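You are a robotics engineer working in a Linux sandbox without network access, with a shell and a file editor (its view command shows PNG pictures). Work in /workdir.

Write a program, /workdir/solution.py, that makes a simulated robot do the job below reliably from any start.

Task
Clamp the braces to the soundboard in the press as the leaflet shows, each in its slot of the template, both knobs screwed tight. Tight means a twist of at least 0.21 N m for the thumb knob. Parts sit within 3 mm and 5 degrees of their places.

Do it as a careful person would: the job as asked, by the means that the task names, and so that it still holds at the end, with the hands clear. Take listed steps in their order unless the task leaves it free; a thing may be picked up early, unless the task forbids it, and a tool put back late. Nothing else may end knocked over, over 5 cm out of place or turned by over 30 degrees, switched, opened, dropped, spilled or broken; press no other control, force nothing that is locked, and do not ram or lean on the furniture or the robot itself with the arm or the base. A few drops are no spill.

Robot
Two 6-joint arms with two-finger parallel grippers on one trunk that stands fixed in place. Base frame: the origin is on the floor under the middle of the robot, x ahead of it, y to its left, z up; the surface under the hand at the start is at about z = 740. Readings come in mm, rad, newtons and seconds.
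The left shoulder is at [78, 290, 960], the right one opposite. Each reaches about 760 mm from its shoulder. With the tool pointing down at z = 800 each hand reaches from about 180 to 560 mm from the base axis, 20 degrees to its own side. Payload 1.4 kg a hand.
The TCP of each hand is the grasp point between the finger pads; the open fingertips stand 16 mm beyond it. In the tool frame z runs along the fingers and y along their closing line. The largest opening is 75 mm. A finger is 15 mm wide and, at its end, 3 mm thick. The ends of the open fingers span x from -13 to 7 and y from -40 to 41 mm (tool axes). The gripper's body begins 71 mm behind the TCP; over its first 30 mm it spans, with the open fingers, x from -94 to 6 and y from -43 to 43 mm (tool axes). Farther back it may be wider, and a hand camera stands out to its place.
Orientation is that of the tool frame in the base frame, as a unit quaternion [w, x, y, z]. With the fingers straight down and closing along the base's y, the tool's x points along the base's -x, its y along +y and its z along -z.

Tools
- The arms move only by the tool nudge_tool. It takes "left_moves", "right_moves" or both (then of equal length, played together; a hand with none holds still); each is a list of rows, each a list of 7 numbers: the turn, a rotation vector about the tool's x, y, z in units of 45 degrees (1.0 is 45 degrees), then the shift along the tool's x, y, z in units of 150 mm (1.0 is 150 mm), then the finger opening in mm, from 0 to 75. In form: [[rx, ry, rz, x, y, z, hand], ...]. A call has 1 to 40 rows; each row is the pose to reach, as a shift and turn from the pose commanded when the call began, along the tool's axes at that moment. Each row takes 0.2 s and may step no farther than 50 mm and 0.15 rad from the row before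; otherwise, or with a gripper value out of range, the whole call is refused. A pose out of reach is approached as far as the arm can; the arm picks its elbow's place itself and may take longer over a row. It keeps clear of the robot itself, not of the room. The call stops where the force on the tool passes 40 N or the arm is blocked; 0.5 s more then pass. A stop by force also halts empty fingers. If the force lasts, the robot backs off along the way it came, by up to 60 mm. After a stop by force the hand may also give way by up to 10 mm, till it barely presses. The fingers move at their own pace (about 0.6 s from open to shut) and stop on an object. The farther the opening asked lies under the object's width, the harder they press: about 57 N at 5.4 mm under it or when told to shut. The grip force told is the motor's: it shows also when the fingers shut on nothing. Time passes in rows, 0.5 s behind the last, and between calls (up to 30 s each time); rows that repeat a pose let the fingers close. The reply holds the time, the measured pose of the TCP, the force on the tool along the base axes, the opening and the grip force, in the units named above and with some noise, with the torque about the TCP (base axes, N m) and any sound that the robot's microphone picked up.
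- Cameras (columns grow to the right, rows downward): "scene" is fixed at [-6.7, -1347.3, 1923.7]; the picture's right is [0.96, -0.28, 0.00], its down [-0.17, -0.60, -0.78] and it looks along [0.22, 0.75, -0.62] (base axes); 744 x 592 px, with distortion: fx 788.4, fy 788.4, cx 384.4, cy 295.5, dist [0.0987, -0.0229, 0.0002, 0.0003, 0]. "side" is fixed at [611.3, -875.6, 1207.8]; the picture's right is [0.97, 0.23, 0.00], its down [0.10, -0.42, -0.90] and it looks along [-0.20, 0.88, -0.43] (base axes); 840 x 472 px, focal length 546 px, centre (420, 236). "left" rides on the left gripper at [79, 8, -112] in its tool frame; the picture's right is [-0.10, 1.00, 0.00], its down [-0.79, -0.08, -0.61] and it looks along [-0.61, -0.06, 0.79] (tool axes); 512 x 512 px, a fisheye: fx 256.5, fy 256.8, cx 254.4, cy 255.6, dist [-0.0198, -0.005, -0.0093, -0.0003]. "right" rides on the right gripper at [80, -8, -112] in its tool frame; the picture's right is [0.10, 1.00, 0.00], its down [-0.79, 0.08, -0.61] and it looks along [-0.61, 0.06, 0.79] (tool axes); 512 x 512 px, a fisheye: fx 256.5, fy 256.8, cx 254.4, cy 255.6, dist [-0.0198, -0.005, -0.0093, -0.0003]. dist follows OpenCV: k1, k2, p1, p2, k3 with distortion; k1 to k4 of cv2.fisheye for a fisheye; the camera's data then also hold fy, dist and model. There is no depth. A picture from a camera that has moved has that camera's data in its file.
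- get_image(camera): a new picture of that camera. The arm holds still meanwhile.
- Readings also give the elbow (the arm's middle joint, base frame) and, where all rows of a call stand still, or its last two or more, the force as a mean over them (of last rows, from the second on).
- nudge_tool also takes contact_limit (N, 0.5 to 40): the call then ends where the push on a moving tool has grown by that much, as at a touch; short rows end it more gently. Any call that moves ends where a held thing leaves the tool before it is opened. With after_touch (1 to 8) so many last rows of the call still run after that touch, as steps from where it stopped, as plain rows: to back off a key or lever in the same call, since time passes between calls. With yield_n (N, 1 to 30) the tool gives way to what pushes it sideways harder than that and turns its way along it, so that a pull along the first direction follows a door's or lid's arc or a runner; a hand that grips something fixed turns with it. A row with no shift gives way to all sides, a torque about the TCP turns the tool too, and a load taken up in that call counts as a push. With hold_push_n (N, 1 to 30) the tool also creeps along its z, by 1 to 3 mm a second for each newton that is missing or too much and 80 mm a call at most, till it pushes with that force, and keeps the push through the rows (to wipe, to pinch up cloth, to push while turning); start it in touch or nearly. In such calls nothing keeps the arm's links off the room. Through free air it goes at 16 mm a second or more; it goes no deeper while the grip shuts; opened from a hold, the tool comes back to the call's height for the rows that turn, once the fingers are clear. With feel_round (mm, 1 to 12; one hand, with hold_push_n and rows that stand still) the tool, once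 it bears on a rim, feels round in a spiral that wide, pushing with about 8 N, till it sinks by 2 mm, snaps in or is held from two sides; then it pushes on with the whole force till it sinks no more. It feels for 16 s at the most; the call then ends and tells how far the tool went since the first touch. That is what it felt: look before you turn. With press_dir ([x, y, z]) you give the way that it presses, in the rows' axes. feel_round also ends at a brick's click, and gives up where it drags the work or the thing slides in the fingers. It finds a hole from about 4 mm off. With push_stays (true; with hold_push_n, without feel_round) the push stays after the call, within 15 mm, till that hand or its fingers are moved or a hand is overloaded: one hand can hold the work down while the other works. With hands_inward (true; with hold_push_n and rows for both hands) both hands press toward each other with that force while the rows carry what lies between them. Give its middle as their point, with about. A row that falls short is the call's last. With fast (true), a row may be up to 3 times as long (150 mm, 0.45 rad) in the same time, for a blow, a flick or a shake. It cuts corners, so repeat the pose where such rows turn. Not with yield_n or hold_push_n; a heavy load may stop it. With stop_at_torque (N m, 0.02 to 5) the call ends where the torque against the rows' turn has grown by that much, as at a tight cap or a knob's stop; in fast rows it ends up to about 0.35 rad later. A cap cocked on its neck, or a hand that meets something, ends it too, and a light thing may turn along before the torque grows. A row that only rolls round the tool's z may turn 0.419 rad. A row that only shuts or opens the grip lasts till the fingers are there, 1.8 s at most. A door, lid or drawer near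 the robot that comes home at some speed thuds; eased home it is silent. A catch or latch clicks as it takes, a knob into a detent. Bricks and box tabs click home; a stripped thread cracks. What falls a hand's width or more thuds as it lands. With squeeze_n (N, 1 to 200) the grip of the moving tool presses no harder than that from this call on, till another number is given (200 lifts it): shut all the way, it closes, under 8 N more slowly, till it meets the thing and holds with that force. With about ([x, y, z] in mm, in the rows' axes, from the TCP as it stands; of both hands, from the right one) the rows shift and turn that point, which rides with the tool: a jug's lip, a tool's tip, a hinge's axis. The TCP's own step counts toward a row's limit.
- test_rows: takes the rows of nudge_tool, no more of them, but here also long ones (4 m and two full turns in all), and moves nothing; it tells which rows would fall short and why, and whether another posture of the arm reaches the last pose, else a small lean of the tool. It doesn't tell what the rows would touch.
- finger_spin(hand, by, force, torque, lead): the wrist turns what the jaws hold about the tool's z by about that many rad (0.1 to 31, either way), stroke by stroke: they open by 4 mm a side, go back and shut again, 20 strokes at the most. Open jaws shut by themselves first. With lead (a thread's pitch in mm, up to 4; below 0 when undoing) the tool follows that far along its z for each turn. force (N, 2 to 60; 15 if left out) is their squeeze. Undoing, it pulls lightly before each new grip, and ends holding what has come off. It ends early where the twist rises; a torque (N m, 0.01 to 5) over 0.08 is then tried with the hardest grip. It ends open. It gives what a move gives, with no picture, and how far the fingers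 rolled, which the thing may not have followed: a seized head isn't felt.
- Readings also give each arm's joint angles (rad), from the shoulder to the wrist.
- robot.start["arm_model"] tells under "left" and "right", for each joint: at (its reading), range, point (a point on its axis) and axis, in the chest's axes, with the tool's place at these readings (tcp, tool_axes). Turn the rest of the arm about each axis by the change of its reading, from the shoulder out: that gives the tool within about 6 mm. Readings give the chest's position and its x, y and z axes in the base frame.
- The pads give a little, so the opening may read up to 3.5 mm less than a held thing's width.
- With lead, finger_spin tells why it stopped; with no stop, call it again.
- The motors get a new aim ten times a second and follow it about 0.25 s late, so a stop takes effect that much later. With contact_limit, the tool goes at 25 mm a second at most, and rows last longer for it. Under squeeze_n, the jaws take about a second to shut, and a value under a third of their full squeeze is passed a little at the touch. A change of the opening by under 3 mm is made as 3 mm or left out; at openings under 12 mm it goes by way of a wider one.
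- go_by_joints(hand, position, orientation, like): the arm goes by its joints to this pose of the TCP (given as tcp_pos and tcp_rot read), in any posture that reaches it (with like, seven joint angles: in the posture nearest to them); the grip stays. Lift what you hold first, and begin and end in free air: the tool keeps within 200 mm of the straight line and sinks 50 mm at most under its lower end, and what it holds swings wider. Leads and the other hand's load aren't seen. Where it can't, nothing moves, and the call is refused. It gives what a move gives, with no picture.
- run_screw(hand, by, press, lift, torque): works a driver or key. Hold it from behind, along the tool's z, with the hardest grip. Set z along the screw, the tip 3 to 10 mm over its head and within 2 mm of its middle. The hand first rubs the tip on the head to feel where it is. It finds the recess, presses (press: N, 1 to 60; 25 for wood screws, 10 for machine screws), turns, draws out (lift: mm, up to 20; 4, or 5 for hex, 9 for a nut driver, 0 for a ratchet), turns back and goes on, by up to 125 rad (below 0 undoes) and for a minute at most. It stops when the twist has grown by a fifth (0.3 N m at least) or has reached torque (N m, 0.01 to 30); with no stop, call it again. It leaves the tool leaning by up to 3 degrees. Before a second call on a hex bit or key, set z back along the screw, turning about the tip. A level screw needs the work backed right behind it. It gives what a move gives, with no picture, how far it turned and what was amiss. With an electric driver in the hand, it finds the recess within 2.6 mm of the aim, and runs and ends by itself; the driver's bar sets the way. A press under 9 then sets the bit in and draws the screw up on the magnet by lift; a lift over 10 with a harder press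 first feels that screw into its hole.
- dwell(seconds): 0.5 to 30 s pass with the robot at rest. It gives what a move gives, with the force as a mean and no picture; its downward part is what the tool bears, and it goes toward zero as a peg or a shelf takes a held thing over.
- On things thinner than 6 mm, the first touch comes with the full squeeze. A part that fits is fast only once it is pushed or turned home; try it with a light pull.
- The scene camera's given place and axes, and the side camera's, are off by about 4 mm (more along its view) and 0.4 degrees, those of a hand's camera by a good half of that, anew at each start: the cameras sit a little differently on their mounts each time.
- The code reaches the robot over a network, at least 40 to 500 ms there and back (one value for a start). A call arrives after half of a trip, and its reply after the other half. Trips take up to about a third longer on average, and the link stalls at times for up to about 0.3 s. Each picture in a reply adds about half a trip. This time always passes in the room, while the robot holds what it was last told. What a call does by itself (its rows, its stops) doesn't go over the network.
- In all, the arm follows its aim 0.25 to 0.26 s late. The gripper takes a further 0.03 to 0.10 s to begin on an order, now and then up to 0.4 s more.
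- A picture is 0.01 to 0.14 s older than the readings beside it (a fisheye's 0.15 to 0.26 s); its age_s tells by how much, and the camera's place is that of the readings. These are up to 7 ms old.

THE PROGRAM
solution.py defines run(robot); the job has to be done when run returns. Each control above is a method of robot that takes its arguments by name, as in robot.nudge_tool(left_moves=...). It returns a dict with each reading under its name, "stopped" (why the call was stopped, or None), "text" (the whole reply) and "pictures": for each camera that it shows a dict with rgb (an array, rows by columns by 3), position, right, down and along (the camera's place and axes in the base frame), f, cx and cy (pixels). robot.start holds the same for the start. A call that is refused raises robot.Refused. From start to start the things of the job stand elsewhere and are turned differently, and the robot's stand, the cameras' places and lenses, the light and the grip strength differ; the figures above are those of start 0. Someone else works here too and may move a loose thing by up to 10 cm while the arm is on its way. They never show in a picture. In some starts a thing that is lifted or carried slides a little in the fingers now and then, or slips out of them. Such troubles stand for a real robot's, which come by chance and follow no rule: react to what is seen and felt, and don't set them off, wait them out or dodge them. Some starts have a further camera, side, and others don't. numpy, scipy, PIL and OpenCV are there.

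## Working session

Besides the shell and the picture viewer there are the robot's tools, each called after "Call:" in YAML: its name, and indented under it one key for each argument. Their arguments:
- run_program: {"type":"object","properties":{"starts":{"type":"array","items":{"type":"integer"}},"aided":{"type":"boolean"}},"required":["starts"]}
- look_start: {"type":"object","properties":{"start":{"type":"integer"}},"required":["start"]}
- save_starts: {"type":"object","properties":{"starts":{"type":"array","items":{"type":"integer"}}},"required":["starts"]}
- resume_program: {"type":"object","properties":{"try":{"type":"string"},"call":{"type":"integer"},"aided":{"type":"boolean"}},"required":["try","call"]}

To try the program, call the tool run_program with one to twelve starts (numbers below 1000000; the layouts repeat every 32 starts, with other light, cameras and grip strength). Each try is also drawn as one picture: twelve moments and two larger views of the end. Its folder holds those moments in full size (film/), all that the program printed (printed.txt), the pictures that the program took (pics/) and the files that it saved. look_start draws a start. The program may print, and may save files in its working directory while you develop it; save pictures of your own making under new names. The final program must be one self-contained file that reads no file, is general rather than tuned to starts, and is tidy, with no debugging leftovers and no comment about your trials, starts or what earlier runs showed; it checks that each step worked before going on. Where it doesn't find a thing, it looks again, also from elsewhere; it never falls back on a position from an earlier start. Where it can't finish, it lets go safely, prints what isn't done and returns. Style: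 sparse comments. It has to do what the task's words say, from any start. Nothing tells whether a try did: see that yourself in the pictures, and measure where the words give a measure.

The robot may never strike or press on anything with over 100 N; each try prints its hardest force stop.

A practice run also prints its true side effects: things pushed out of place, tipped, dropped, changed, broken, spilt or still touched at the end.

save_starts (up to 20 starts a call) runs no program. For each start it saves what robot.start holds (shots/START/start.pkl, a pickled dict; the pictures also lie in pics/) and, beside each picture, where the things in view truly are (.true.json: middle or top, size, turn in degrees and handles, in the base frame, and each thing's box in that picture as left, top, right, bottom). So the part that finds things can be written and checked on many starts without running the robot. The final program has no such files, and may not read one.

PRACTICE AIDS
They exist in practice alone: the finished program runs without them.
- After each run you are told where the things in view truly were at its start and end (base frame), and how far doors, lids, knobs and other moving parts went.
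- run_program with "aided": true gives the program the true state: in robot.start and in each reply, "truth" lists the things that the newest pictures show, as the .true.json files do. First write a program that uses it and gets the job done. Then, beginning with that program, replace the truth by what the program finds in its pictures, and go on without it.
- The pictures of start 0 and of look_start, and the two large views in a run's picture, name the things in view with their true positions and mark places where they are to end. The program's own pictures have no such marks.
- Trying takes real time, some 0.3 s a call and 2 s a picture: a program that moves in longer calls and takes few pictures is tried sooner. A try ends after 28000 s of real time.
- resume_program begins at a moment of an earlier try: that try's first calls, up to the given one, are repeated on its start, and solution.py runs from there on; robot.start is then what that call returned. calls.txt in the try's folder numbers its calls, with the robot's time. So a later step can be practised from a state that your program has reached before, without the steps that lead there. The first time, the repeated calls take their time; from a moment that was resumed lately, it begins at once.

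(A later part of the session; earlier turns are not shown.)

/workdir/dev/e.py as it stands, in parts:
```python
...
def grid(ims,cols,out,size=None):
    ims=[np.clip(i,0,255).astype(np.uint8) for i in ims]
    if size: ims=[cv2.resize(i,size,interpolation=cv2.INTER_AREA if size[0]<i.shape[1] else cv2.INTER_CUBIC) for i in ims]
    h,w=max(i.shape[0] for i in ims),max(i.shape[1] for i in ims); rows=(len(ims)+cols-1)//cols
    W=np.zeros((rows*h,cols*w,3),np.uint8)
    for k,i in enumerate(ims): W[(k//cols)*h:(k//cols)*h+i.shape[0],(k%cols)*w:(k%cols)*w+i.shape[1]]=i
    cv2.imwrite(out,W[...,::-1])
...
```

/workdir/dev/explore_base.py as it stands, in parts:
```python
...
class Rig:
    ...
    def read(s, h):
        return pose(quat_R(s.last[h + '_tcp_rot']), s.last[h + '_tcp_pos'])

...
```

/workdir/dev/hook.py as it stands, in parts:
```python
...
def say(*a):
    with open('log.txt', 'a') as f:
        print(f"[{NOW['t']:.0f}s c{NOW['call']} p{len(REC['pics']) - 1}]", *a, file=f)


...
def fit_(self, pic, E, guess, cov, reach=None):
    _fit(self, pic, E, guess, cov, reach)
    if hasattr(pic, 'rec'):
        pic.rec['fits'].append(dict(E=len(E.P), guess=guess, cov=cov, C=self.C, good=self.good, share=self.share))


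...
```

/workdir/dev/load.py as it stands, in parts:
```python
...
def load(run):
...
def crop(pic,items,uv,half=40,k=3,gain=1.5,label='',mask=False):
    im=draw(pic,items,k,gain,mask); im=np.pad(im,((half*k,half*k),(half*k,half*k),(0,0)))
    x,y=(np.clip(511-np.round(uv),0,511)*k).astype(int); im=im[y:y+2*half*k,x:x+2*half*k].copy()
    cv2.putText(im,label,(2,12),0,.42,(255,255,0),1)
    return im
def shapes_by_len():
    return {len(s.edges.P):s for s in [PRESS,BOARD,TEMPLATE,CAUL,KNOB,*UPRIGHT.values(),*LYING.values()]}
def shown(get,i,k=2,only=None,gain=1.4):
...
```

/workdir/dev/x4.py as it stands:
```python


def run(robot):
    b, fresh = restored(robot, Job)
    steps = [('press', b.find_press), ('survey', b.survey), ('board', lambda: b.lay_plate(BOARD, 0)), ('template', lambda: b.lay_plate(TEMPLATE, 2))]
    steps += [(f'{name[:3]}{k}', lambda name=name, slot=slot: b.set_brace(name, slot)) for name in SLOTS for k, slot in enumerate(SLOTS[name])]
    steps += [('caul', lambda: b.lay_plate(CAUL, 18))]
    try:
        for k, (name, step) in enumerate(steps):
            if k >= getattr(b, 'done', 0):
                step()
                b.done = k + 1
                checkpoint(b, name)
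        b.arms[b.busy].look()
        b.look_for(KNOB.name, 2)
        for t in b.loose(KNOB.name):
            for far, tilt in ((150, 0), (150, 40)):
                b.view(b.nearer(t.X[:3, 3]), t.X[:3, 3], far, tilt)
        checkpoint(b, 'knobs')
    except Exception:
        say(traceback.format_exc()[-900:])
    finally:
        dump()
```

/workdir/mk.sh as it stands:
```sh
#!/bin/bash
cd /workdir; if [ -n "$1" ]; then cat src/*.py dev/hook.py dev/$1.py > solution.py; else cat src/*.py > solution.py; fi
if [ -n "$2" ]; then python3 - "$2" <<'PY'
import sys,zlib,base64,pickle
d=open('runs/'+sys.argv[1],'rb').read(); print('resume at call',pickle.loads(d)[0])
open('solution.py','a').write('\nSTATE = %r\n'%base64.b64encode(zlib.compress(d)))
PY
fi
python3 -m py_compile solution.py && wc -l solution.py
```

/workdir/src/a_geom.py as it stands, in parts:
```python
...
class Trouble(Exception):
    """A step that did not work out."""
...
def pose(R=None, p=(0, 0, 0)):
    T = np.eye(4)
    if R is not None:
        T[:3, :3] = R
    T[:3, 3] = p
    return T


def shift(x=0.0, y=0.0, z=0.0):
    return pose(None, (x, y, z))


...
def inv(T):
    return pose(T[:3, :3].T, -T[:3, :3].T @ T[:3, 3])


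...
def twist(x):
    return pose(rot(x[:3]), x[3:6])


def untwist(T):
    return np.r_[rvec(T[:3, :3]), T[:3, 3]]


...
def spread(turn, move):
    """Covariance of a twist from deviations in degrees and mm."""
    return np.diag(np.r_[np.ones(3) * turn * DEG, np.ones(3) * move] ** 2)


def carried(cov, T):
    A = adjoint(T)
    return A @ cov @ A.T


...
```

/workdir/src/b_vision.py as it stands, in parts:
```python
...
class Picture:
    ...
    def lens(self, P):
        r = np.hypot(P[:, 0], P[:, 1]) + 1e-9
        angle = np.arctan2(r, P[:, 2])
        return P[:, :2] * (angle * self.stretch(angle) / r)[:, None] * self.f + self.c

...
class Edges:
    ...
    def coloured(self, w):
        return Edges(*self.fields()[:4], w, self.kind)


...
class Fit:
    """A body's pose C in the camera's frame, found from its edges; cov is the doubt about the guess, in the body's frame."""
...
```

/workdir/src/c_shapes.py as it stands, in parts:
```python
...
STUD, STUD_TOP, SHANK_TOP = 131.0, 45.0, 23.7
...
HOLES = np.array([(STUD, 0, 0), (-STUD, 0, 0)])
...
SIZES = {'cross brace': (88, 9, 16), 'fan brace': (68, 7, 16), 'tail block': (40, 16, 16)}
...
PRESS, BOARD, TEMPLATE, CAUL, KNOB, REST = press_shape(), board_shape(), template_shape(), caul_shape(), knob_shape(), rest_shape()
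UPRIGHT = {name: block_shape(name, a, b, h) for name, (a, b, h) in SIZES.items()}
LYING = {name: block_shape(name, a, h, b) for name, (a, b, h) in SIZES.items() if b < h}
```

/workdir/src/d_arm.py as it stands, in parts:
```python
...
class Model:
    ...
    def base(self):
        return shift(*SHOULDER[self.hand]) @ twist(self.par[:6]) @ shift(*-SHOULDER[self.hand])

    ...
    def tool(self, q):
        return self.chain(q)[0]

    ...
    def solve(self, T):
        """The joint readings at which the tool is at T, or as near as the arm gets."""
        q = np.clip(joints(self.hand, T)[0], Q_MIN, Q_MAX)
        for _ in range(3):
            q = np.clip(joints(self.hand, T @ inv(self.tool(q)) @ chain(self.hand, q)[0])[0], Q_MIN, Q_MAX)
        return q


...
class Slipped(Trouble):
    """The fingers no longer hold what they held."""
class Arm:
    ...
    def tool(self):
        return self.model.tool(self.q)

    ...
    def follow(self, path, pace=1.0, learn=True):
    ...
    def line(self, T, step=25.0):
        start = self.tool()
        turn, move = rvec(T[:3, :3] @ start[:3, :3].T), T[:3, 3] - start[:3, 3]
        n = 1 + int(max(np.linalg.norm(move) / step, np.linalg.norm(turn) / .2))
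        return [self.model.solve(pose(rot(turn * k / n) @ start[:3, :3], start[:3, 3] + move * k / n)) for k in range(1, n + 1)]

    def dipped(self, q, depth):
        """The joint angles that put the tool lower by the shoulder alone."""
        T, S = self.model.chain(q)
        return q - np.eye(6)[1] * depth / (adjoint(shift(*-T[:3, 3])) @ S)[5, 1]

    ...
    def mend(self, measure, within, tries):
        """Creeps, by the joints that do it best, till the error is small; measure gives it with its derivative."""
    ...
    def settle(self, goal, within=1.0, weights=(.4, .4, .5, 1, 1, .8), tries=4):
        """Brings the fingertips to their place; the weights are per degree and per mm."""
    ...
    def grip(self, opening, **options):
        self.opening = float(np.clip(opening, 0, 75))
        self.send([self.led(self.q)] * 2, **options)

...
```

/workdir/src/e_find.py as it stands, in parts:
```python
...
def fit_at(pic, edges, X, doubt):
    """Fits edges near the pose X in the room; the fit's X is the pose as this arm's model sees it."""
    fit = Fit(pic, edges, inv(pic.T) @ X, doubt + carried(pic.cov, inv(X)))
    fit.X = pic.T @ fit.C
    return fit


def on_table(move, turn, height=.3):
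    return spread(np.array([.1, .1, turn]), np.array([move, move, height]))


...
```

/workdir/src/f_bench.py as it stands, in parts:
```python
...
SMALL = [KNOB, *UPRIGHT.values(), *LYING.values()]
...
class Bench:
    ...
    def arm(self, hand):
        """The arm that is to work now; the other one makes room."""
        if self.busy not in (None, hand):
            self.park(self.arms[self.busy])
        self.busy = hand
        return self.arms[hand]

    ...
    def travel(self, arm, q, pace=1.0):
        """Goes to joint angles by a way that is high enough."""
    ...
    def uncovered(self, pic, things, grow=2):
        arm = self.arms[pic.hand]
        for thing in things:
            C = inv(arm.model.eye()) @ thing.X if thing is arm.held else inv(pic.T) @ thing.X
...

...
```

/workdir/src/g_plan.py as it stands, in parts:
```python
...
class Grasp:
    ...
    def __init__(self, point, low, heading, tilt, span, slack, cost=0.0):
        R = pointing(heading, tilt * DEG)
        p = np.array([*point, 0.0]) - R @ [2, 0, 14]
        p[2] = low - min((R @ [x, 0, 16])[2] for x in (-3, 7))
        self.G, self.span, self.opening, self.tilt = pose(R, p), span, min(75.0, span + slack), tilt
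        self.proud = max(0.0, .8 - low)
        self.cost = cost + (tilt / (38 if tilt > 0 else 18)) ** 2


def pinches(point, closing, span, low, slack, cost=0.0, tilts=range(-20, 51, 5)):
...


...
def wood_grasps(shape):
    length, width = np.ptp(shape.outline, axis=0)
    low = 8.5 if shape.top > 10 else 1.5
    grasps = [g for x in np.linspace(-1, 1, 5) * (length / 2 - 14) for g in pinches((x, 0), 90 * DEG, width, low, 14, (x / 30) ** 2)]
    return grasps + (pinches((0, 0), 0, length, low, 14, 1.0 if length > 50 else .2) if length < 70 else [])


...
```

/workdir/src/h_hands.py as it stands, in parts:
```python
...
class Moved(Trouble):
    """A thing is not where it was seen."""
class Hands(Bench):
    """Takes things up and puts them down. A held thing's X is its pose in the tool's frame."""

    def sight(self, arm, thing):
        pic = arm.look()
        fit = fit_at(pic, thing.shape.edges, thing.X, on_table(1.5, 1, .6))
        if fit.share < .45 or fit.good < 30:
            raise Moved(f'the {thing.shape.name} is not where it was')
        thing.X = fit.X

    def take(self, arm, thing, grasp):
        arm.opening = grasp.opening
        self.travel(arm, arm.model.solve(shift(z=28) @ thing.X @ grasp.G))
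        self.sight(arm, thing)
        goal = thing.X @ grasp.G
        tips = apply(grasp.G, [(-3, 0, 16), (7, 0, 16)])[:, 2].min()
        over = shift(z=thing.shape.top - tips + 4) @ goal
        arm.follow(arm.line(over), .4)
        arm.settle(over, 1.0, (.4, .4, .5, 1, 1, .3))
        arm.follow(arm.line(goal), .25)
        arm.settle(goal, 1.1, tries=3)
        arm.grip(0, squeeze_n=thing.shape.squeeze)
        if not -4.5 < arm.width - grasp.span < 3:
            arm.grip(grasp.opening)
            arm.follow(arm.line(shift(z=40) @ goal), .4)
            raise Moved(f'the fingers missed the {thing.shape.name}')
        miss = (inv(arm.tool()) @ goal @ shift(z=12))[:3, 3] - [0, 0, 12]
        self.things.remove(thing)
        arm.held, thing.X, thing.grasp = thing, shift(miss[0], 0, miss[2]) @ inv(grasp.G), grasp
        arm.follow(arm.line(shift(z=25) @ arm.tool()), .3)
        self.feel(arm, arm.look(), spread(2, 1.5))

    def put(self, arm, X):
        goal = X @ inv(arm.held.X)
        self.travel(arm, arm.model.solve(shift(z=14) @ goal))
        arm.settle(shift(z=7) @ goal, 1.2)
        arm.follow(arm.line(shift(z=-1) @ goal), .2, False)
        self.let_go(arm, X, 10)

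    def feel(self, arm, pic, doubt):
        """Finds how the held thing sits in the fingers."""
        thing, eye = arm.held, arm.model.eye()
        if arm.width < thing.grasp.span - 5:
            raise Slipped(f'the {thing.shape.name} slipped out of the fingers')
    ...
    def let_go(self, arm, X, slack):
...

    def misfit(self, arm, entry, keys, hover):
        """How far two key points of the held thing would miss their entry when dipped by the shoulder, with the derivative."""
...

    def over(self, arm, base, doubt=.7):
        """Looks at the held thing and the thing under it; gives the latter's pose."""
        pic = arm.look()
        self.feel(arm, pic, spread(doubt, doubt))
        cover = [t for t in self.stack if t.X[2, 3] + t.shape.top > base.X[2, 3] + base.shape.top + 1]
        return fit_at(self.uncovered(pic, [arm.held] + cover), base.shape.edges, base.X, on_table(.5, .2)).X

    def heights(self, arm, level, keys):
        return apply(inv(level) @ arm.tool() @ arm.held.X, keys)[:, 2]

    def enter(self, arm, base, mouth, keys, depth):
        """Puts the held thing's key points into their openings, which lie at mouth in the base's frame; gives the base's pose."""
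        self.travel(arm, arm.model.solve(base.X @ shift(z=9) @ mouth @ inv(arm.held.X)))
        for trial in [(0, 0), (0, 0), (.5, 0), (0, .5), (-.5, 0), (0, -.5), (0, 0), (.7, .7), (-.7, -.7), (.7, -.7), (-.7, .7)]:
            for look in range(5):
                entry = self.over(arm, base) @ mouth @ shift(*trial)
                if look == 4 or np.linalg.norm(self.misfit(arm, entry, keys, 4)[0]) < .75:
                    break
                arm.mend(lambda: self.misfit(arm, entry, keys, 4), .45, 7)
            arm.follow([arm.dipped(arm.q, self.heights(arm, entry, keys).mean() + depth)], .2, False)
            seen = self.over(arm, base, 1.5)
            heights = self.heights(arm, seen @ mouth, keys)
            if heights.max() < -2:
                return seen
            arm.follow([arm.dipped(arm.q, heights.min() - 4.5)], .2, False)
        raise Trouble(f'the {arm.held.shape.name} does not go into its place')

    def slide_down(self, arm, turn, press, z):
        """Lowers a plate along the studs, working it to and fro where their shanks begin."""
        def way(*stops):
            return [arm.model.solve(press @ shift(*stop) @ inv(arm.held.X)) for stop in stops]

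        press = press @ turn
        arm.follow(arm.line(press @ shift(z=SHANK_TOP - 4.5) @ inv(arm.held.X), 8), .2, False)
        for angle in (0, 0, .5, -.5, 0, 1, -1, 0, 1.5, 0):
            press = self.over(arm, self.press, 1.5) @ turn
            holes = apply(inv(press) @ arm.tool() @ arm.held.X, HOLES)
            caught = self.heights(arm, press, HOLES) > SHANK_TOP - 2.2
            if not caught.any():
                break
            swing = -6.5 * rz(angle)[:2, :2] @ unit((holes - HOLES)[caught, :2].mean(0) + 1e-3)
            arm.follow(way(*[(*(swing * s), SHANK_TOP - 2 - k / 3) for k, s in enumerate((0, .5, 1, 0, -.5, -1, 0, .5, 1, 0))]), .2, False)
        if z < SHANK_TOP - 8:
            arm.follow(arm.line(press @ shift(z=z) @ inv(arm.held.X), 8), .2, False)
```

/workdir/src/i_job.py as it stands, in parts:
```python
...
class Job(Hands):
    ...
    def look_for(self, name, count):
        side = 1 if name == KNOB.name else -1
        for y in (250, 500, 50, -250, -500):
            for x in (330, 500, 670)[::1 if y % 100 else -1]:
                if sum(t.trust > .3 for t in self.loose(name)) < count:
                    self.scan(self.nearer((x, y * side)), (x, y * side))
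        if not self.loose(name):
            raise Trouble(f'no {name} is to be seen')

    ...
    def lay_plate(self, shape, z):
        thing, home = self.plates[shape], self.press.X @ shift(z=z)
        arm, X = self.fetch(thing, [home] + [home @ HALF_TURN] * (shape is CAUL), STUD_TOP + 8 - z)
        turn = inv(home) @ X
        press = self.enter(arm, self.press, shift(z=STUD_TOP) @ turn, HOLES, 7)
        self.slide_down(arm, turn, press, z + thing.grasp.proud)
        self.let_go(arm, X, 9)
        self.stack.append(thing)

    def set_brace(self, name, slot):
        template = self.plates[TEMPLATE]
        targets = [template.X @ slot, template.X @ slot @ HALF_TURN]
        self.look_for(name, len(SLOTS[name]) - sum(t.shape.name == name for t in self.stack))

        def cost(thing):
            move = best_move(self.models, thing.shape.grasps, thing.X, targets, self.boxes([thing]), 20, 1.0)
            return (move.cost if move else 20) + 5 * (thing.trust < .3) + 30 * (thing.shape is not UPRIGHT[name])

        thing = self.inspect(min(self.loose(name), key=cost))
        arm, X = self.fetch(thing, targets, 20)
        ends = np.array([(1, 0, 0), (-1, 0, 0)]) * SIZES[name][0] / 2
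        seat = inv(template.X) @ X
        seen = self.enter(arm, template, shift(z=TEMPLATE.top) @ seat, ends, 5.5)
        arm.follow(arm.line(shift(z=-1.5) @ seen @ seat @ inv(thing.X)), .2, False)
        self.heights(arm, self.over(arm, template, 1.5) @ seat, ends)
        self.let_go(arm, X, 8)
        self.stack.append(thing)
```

View /workdir/v1.png

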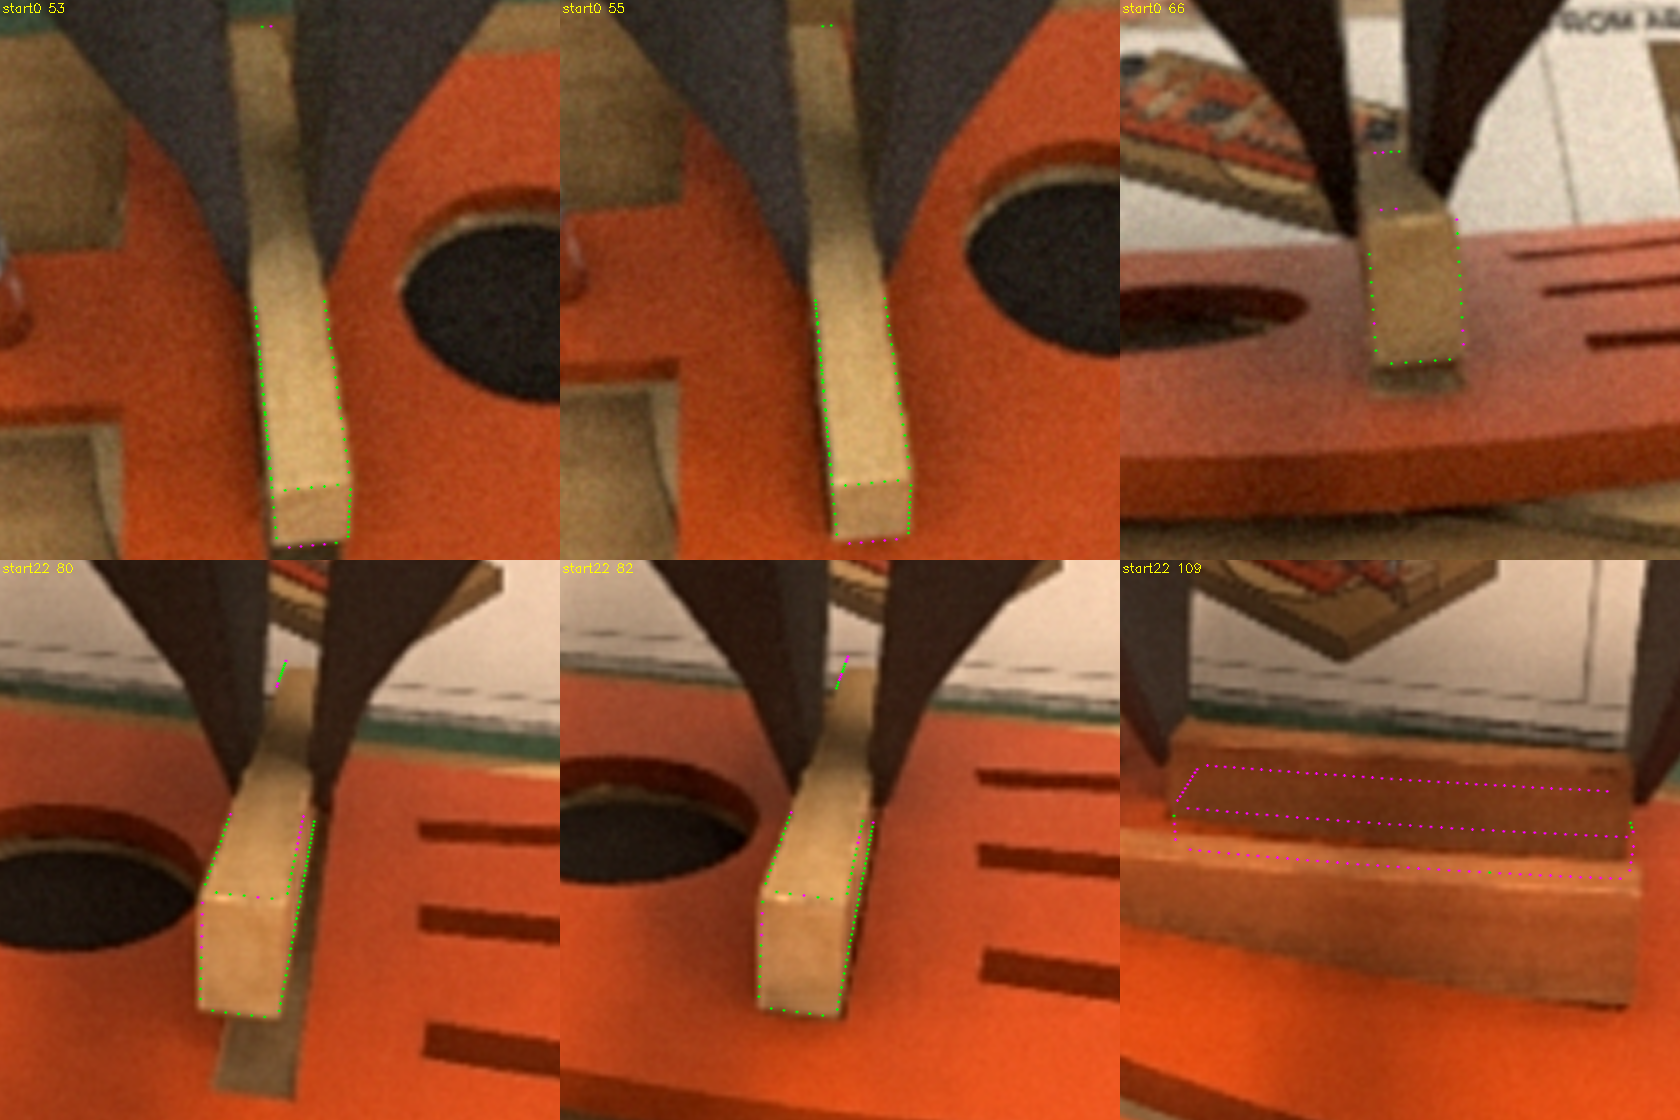

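```bash
cd /workdir && for s in 0 22; do sed -n '1,/checkpoint template/p' runs/012_start$s/log.txt | grep keys | cut -c1-100 | awk '{printf "%s | ", $0} END {print ""}' | sed 's/ shares \[[^]]*\]//g; s/\[[0-9]*s c[0-9]* p[0-9]*\] *keys//g'; done; python3 - <<'E'
s=open('src/h_hands.py').read()
a=s.index('    def sight'); b=s.index('    def put')
s=s[:a]+'''    def sight(self, arm, thing):
        pic = self.uncovered(arm.look(), [t for t in self.things if t is not thing and t.X[2, 3] + t.shape.top > thing.X[2, 3] + thing.shape.top - 1])
        fit = fit_at(pic, thing.shape.edges, thing.X, on_table(1.5, 1, .6))
        if fit.share < .45 or fit.good < 20:
            raise Moved(f'the {thing.shape.name} is not where it was')
        thing.X = fit.X

    def take(self, arm, thing, grasp):
        small = thing.shape in SMALL
        arm.opening = min(75.0, grasp.opening + 25 * small)
        self.travel(arm, arm.model.solve(shift(z=30 + small * max(10, grasp.tilt)) @ thing.X @ grasp.G))
        self.sight(arm, thing)
        goal = thing.X @ grasp.G
        over = shift(z=thing.shape.top - grasp.low + 4) @ goal
        arm.opening = grasp.opening
        arm.follow(arm.line(over), .4)
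        arm.settle(over, 1.0, (.4, .4, .5, 1, 1, .3))
        arm.follow(arm.line(goal), .25)
        arm.settle(goal, 1.1, tries=3)
        held = inv(arm.tool()) @ thing.X
        arm.grip(0, squeeze_n=thing.shape.squeeze)
        if not -4.5 < arm.width - grasp.span < 3:
            arm.grip(grasp.opening)
            arm.follow(arm.line(shift(z=40) @ goal), .4)
            raise Moved(f'the fingers missed the {thing.shape.name}')
        self.things.remove(thing)
        miss = untwist(held @ grasp.G @ shift(z=12)) - [0, 0, 0, 0, 0, 12]
        arm.held, thing.grasp = thing, grasp
        thing.X = thing.usual = shift(z=12) @ twist(miss * [0, 1, 0, 1, 0, 1]) @ shift(z=-12) @ inv(grasp.G)
        arm.follow(arm.line(shift(z=25) @ arm.tool()), .3)
        self.feel(arm, arm.look(), spread(np.array([.8, .7, .8]), .5) if small else spread(2, 1.5))
        thing.usual = thing.X

    def feel(self, arm, pic, doubt):
        """Finds how the held thing sits in the fingers; it is taken to sit as usual unless it has clearly shifted."""
        thing, eye = arm.held, arm.model.eye()
        if arm.width < thing.grasp.span - 5:
            raise Slipped(f'the {thing.shape.name} slipped out of the fingers')
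        edges = thing.shape.edges.coloured((0, 0, 0))
        fit = Fit(pic, edges, inv(eye) @ thing.usual, carried(doubt, inv(thing.usual)))
        if fit.share < .75:
            wide = Fit(pic, edges, inv(eye) @ thing.usual, carried(spread(np.array([1, 5, 1]), np.array([2.5, .5, 2.5])), inv(thing.usual)))
            if wide.share > fit.share + .15:
                fit, thing.usual = wide, eye @ wide.C
        thing.X = eye @ fit.C
        if thing.shape not in SMALL:
            thing.usual = thing.X

'''+s[b:]
a=s.index('    def over'); b=s.index('    def heights')
s=s[:a]+'''    def over(self, arm, base, doubt=.7):
        """Looks at the held thing and the thing under it; gives the latter's pose."""
        pic = self.uncovered(arm.look(), [t for t in self.stack if t.shape in SMALL and arm.held.shape in SMALL])
        self.feel(arm, pic, spread(doubt, doubt) * (.15 if arm.held.shape in SMALL else 1))
        cover = [t for t in self.stack if t.X[2, 3] + t.shape.top > base.X[2, 3] + base.shape.top + 1]
        return fit_at(self.uncovered(pic, [arm.held] + cover), base.shape.edges, base.X, on_table(.5, .2)).X

'''+s[b:]
a=s.index('    def enter'); b=s.index('    def slide_down')
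s=s[:a]+'''    def align(self, arm, base, mouth, keys):
        """Hovers so that a dip takes the held thing's key points to mouth, in the base's frame; gives the base's pose."""
        for look in range(4):
            seen = self.over(arm, base)
            if look == 3 or np.linalg.norm(self.misfit(arm, seen @ mouth, keys, 4)[0]) < .75:
                return seen
            arm.mend(lambda: self.misfit(arm, seen @ mouth, keys, 4), .45, 7)

    def onto_studs(self, arm, turn):
        mouth = shift(z=STUD_TOP) @ turn
        self.travel(arm, arm.model.solve(self.press.X @ shift(z=9) @ mouth @ inv(arm.held.X)))
        for trial in [(0, 0), (0, 0), (.5, 0), (0, .5), (-.5, 0), (0, -.5), (0, 0), (.7, .7), (-.7, -.7), (.7, -.7), (-.7, .7)]:
            press = self.align(arm, self.press, mouth @ shift(*trial), HOLES)
            arm.follow([arm.dipped(arm.q, self.heights(arm, press @ mouth, HOLES).mean() + 7)], .2, False)
            press = self.over(arm, self.press, 1.5)
            heights = self.heights(arm, press @ mouth, HOLES)
            if heights.max() < -1.7:
                return press
            arm.follow([arm.dipped(arm.q, heights.min() - 4.5)], .2, False)
        raise Trouble(f'the {arm.held.shape.name} does not go onto the studs')

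    def rub(self, arm, seat, offsets, enough):
        """Strokes the held thing to these offsets from its seat, bearing down lightly, till it is low enough."""
        for offset in offsets:
            now = inv(seat) @ arm.tool() @ arm.held.X
            if now[2, 3] < enough:
                return True
            stops = np.linspace(np.r_[now[:2, 3], now[2, 3] - 2], np.r_[offset, now[2, 3] - 4], 5)
            arm.follow([arm.model.solve(seat @ shift(*stop) @ inv(arm.held.X)) for stop in stops], .2, False)
        return (inv(seat) @ arm.tool() @ arm.held.X)[2, 3] < enough

    def into_slot(self, arm, template, slot):
        thing = arm.held
        ends, mouth = np.array([(.5, 0, 0), (-.5, 0, 0)]) * SIZES[thing.shape.name][0], shift(z=TEMPLATE.top) @ slot
        ahead, aside = np.eye(2) if abs(thing.X[1, 0]) < .5 else np.eye(2)[::-1]
        self.travel(arm, arm.model.solve(template.X @ shift(z=9) @ mouth @ inv(thing.X)))
        for trial in (0, 0, .8, -.8, 0, 1.5, -1.5):
            seat = self.align(arm, template, mouth @ shift(*aside * trial), ends) @ slot
            arm.follow([arm.dipped(arm.q, self.heights(arm, seat, ends).mean() - 2)], .2, False)
            if self.rub(arm, seat, np.outer([4, -4, 6, -6], ahead) + aside * trial, 4.8):
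                self.rub(arm, seat, [4 * (a * ahead + b * aside) for a, b in ((0, 1), (0, -1), (1, 0), (-1, 0), (1, 1), (-1, -1), (0, 0))], -.7)
                if self.heights(arm, self.over(arm, template, 1.5) @ slot, ends).max() < 5:
                    return
            arm.follow(arm.line(seat @ shift(z=TEMPLATE.top + 5) @ inv(thing.X)), .2, False)
        raise Trouble(f'the {thing.shape.name} does not go into its slot')

'''+s[b:]
open('src/h_hands.py','w').write(s)
s=open('src/g_plan.py').read()
s=s.replace("self.proud = max(0.0, .8 - low)","self.low, self.proud = low, max(0.0, .8 - low)")
s=s.replace('''    return grasps + (pinches((0, 0), 0, length, low, 14, 1.0 if length > 50 else .2) if length < 70 else [])''','''    grasps += pinches((0, 0), 0, length, low, 14, 1.0 if length > 50 else .2) if length < 70 else []
    for grasp in grasps:
        grasp.cost += (grasp.tilt / 42) ** 4
    return grasps''')
open('src/g_plan.py','w').write(s)
s=open('src/i_job.py').read()
s=s.replace("press = self.enter(arm, self.press, shift(z=STUD_TOP) @ turn, HOLES, 7)","press = self.onto_studs(arm, turn)")
a=s.index("        ends = np.array"); b=s.index("        self.let_go(arm, X, 8)")
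s=s[:a]+"        self.into_slot(arm, template, inv(template.X) @ X)\n"+s[b:]
s=s.replace("sum(t.trust > .3 for","sum(t.trust > .15 for").replace("thing.trust < .3","thing.trust < .15")
open('src/i_job.py','w').write(s)
s=open('dev/hook.py').read()
s+='''
_rub = Hands.rub


def rub_(self, arm, seat, offsets, enough):
    out = []
    for o in offsets:
        r = _rub(self, arm, seat, [o], enough)
        out.append(str((inv(seat) @ arm.tool() @ arm.held.X)[:3, 3].round(1)))
        if r:
            break
    say('   rub', r, *out)
    return r


Hands.rub = rub_
'''
open('dev/hook.py','w').write(s)
s=open('dev/x4.py').read()
s=s.replace("    try:\n","    for t in b.things:\n        t.usual = t.X\n    try:\n")
open('dev/x4.py','w').write(s)
E
./mk.sh x4 012_start0/ck_template.pkl
```

```text
 [-0.48 -1.39  4.76 -0.47 -0.92  3.01] |  [ 0.5   0.57 -4.21  0.51  0.89 -7.21] |  [-0.84 -0.81 25.12 -0.84 -0.66 25.  ] |  [-0.66 -0.72 23.38 -0.66 -0.62 23.54] |  [-0.75 -0.73 19.96 -0.74 -0.36 21.4 ] |  [ 0.35 -0.89  5.65  0.36 -1.21  4.94] |  [ -1.16   0.41 -11.23  -1.14   0.39  -8.87] |  [-0.03 -0.91 19.83 -0.03  0.01 20.45] | 
 [-1.76 -2.27  6.07 -1.74 -0.66  3.61] |  [-0.42 -0.04 -5.52 -0.42  0.59 -6.98] |  [ 0.74 -0.59 25.13  0.74 -1.06 24.48] |  [-0.53  0.32 20.14 -0.52  0.38 19.85] |  [ 0.39 -0.89  4.38  0.39 -0.83  3.53] |  [-0.87  0.48 -5.7  -0.87  0.81 -4.61] |  [-0.53 -0.71 20.8  -0.53 -0.51 19.97] | 
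resume at call 105
1628 solution.py
```

Call:
resume_program:
  try: "012_start0"
  call: 105

```text
start 0: the program ran to its end; ended at 651 s after 254 calls; force stops 0; side effects: none; picture: runs/013_start0/film.png
truly, at the start (base frame, mm): spruce soundboard middle [378.0, 399.0, 765.0], turned 180.0 degrees; orange template middle [404.0, -168.0, 767.0], turned 180.0 degrees; cross brace middle [244.0, -252.0, 748.0], turned 46.0 degrees; cross brace middle [316.0, -332.0, 752.0], turned 2.0 degrees; tail block middle [695.0, -229.0, 748.0], turned -65.0 degrees; fan brace middle [594.0, -402.0, 748.0], turned -176.0 degrees; fan brace middle [488.0, -389.0, 748.0], turned -176.0 degrees; fan brace middle [611.0, -182.0, 748.0], turned 98.0 degrees; clear caul middle [306.0, 104.0, 757.0], turned -91.0 degrees; thumb knob middle [599.0, 425.0, 748.0], turned -78.0 degrees; thumb knob middle [520.0, 573.0, 748.0], turned 87.0 degrees; press base middle [485.0, 90.0, 774.0], turned -90.0 degrees; brace holder middle [410.0, -309.0, 743.0], turned -88.0 degrees; soundboard rest middle [363.0, 399.0, 752.0], turned -90.0 degrees; template rest middle [389.0, -168.0, 752.0], turned -90.0 degrees
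truly, at the end (base frame, mm): spruce soundboard middle [485.0, 90.0, 765.0], turned -90.0 degrees; orange template middle [486.0, 89.0, 770.0], turned -90.0 degrees; cross brace middle [485.0, 178.0, 774.0], turned 180.0 degrees; cross brace middle [486.0, 99.0, 774.0], turned -180.0 degrees; tail block middle [695.0, -229.0, 748.0], turned -65.0 degrees; fan brace middle [452.0, 44.0, 774.0], turned -97.0 degrees; fan brace middle [485.0, 45.0, 774.0], turned -90.0 degrees; fan brace middle [520.0, 45.0, 774.0], turned 96.0 degrees; clear caul middle [306.0, 104.0, 757.0], turned -91.0 degrees; thumb knob middle [599.0, 425.0, 748.0], turned -78.0 degrees; thumb knob middle [520.0, 573.0, 748.0], turned 87.0 degrees; soundboard rest middle [363.0, 399.0, 752.0], turned -90.0 degrees; brace holder middle [410.0, -309.0, 743.0], turned -88.0 degrees; template rest middle [389.0, -168.0, 752.0], turned -90.0 degrees
```

```bash
cd /workdir && grep -v -E "mend|scan" runs/013_start0/log.txt | cut -c1-200 | sed 's/  */ /g' | head -50
```

```text
[200s c118 p3] took cross brace right tilt -10 [15. 0. 11.34] span 9.0 width 8.2 calls 9
[233s c134 p5] took cross brace left tilt 10 [ 0. 0. 11.34] span 9.0 width 8.2 calls 8
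[247s c145 p9] keys [-1.92 0.36 11.63 -1.92 0.18 11.82] shares [0.93, 0.91]
[250s c146 p9] rub True [ 1.2 -0.2 3.5]
[257s c148 p9] rub True [1.5 2.1 0.2] [ 0.1 -0.7 -0.9]
[257s c149 p10] keys [ 0.11 0.05 -0.64 0.12 0.87 -0.51] shares [0.84, 0.94]
[262s c152 p10] checkpoint cro0
[280s c163 p13] took cross brace right tilt 0 [ 0. 0. 10.5] span 9.0 width 8.2 calls 8
[314s c179 p15] took cross brace left tilt 15 [ 0. 0. 11.73] span 9.0 width 7.9 calls 8
[330s c191 p19] keys [-2.29 0.91 13.47 -2.28 0.43 12.35] shares [0.95, 0.94]
[336s c193 p19] rub True [1.3 1.4 3.1]
[361s c200 p19] rub False [ 1. 1.9 -0.2] [-0.3 -0.2 -0.6] [ 0.4 1.4 -0.2] [-1.2 0.3 -0.3] [ 0.1 1.8 -0.1] [-1.6 -0.3 -0.5] [-1.1 1.2 -0.7]
[361s c201 p20] keys [-0.68 0.85 -0.59 -0.68 1.3 -0.13] shares [0.91, 0.96]
[366s c204 p20] checkpoint cro1
[395s c222 p25] took fan brace right tilt 30 [-10. 0. 12.73] span 7.0 width 5.9 calls 11
[421s c239 p28] keys [ 1.25 -1.85 11.76 1.26 -1.57 12.46] shares [0.83, 0.96]
[424s c240 p28] rub True [-0.3 0.8 3.7]
[434s c243 p28] rub True [ 0.9 -0.4 4.4] [ 0.9 -1. 2.1] [ 4.4 -0.1 -1.2]
[434s c244 p29] keys [ 3.54 -0.02 -1.05 3.54 -0.06 -1.17] shares [0.51, 0.95]
[439s c247 p29] checkpoint fan0
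[457s c258 p32] took fan brace right tilt 35 [ 0. 0. 13.01] span 68.0 width 67.0 calls 9
[465s c264 p34] keys [ 0.49 -1.68 12.29 0.5 -1.81 13.31] shares [0.54, 0.89]
[471s c266 p34] rub True [0.7 1.1 1.3]
[497s c273 p34] rub False [ 1.1 1.1 -0.2] [-0.6 -0.8 -0.3] [ 1. 0.8 -0.5] [-0.5 -1. -0.5] [ 2.5 0.9 -0.1] [-0.6 -1.8 -0.6] [ 1.1 -0. -0.6]
[497s c274 p35] keys [ 0.34 -0.54 -0.26 0.34 -0.64 -0.59] shares [0.66, 0.93]
[502s c277 p35] checkpoint fan1
[523s c290 p39] took fan brace right tilt 25 [-10. 0. 12.43] span 7.0 width 5.9 calls 9
[536s c299 p42] keys [ 0.85 -1.02 11.67 0.86 -1.62 12.42] shares [0.84, 0.9]
[538s c300 p42] rub True [-0.9 0.4 4.7]
[564s c307 p42] rub False [0.4 0.6 5.1] [ 1.7 -4.3 5.8] [ 4.3 -3.8 5.2] [ 1.2 -3.9 6. ] [ 5. -1.3 5.4] [ 1. -5. 5.8] [ 1.4 -4.5 5.5]
[564s c308 p43] keys [-0.19 -5.68 5.33 -0.19 -5.57 4.74] shares [0.64, 0.9]
[572s c316 p47] keys [ 1.49 -1.19 13.34 1.5 -1.21 12.69] shares [0.74, 0.91]
[574s c317 p47] rub True [-0.9 0.8 4.2]
[599s c324 p47] rub False [ 0.7 -0.6 4.6] [ 1.3 -3.3 4.9] [ 4.7 -4. 4.6] [ 1.4 -2.5 5.4] [3.6 1.9 1.5] [ 0.9 -1.5 2.5] [ 2.1 -0.4 3.9]
[599s c325 p48] keys [ 2.24 -0.46 4.78 2.24 -0.79 3.89] shares [0.6, 0.9]
[604s c328 p48] checkpoint fan2
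[650s c359 p63] Traceback (most recent call last):
 File "solution.py", line 1614, in run
 step()
 ~~~~^^
 File "solution.py", line 1607, in <lambda>
 steps += [(f'{name[:3]}{k}', lambda name=name, slot=slot: b.set_brace(name, slot)) for name in SLOTS for k, slot in enumerate(SLOTS[name])]
 ~~~~~~~~~~~^^^^^^^^^^^^
 File "solution.py", line 1423, in set_brace
 self.look_for(name, len(SLOTS[name]) - sum(t.shape.name == name for t in self.stack))
 ~~~~~~~~~~~~~^^^^^^^^^^^^^^^^^^^^^^^^^^^^^^^^^^^^^^^^^^^^^^^^^^^^^^^^^^^^^^^^^^^^^^^^
 File "solution.py", line 1381, in look_for
 raise Trouble(f'no {name} is to be seen')
<run_path>.Trouble: no tail block is to be seen
```

```bash
cd /workdir && cat >> dev/load.py <<'E'
def held_view(run,ids,half=60,k=4,both=False):
    R,get=load(run); S=shapes_by_len(); out=[]
    for i in ids:
        pic=get(i); F=pic.meta['fits']
        items=[(S[f['E']].edges.coloured((0,0,0)),f['C']) for f in F]
        out.append(crop(pic,items if both else items[:1],pic.lens(F[0]['C'][None,:3,3])[0],half,k,1.4,f'{run[4:]} {i}'))
    return out
E
cat > t2.py <<'E'
exec(open('dev/load.py').read())
grid(held_view('013_start0',(38,39,42,43,48,34),70),3,'v1.png')
E
python3 t2.py
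```

```text
(no output)
```

View /workdir/v1.png

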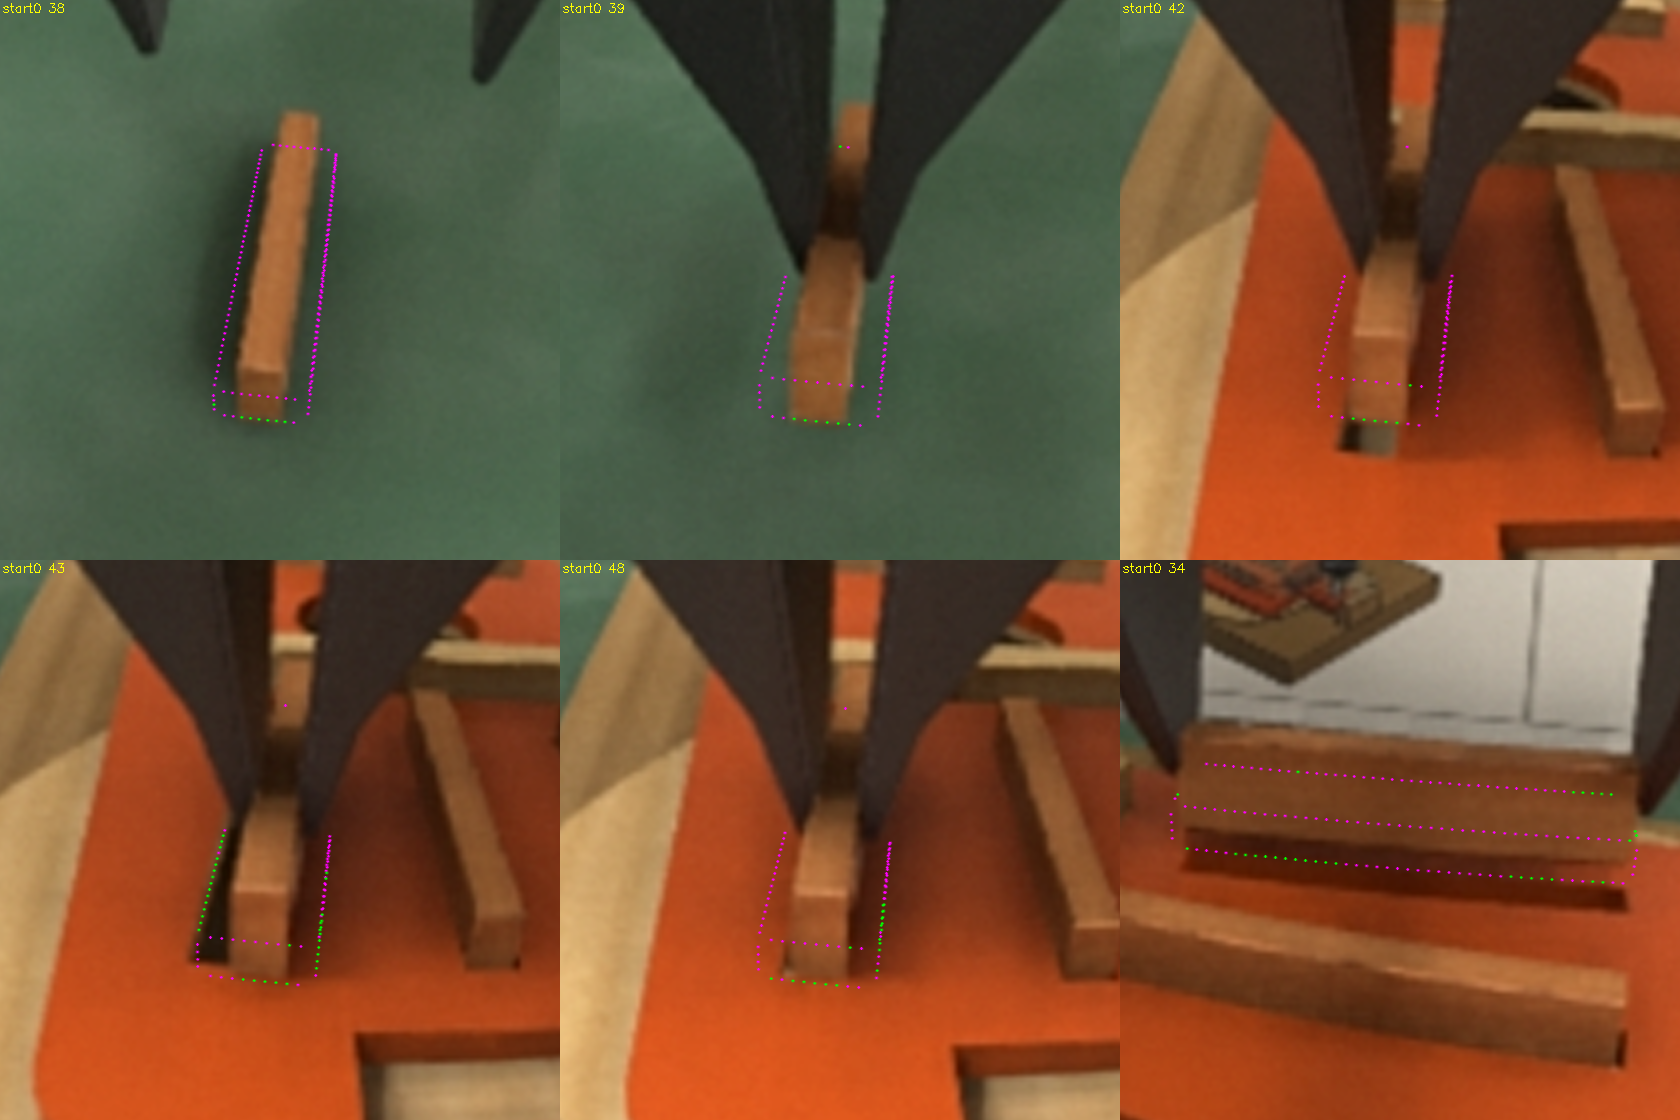

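```bash
cd /workdir && python3 - <<'E'
s=open('dev/hook.py').read()
s=s.replace("dict(E=len(E.P), guess","dict(E=len(E.P), top=round(float(E.P[:, 2].max()), 1), guess")
open('dev/hook.py','w').write(s)
s=open('dev/load.py').read()
s=s.replace("[PRESS,BOARD,TEMPLATE,CAUL,KNOB,*UPRIGHT.values(),*LYING.values()]}","[PRESS,BOARD,TEMPLATE,CAUL,KNOB,*LYING.values(),*UPRIGHT.values()]}")
open('dev/load.py','w').write(s)
E
python3 t2.py
```

```text
(no output)
```

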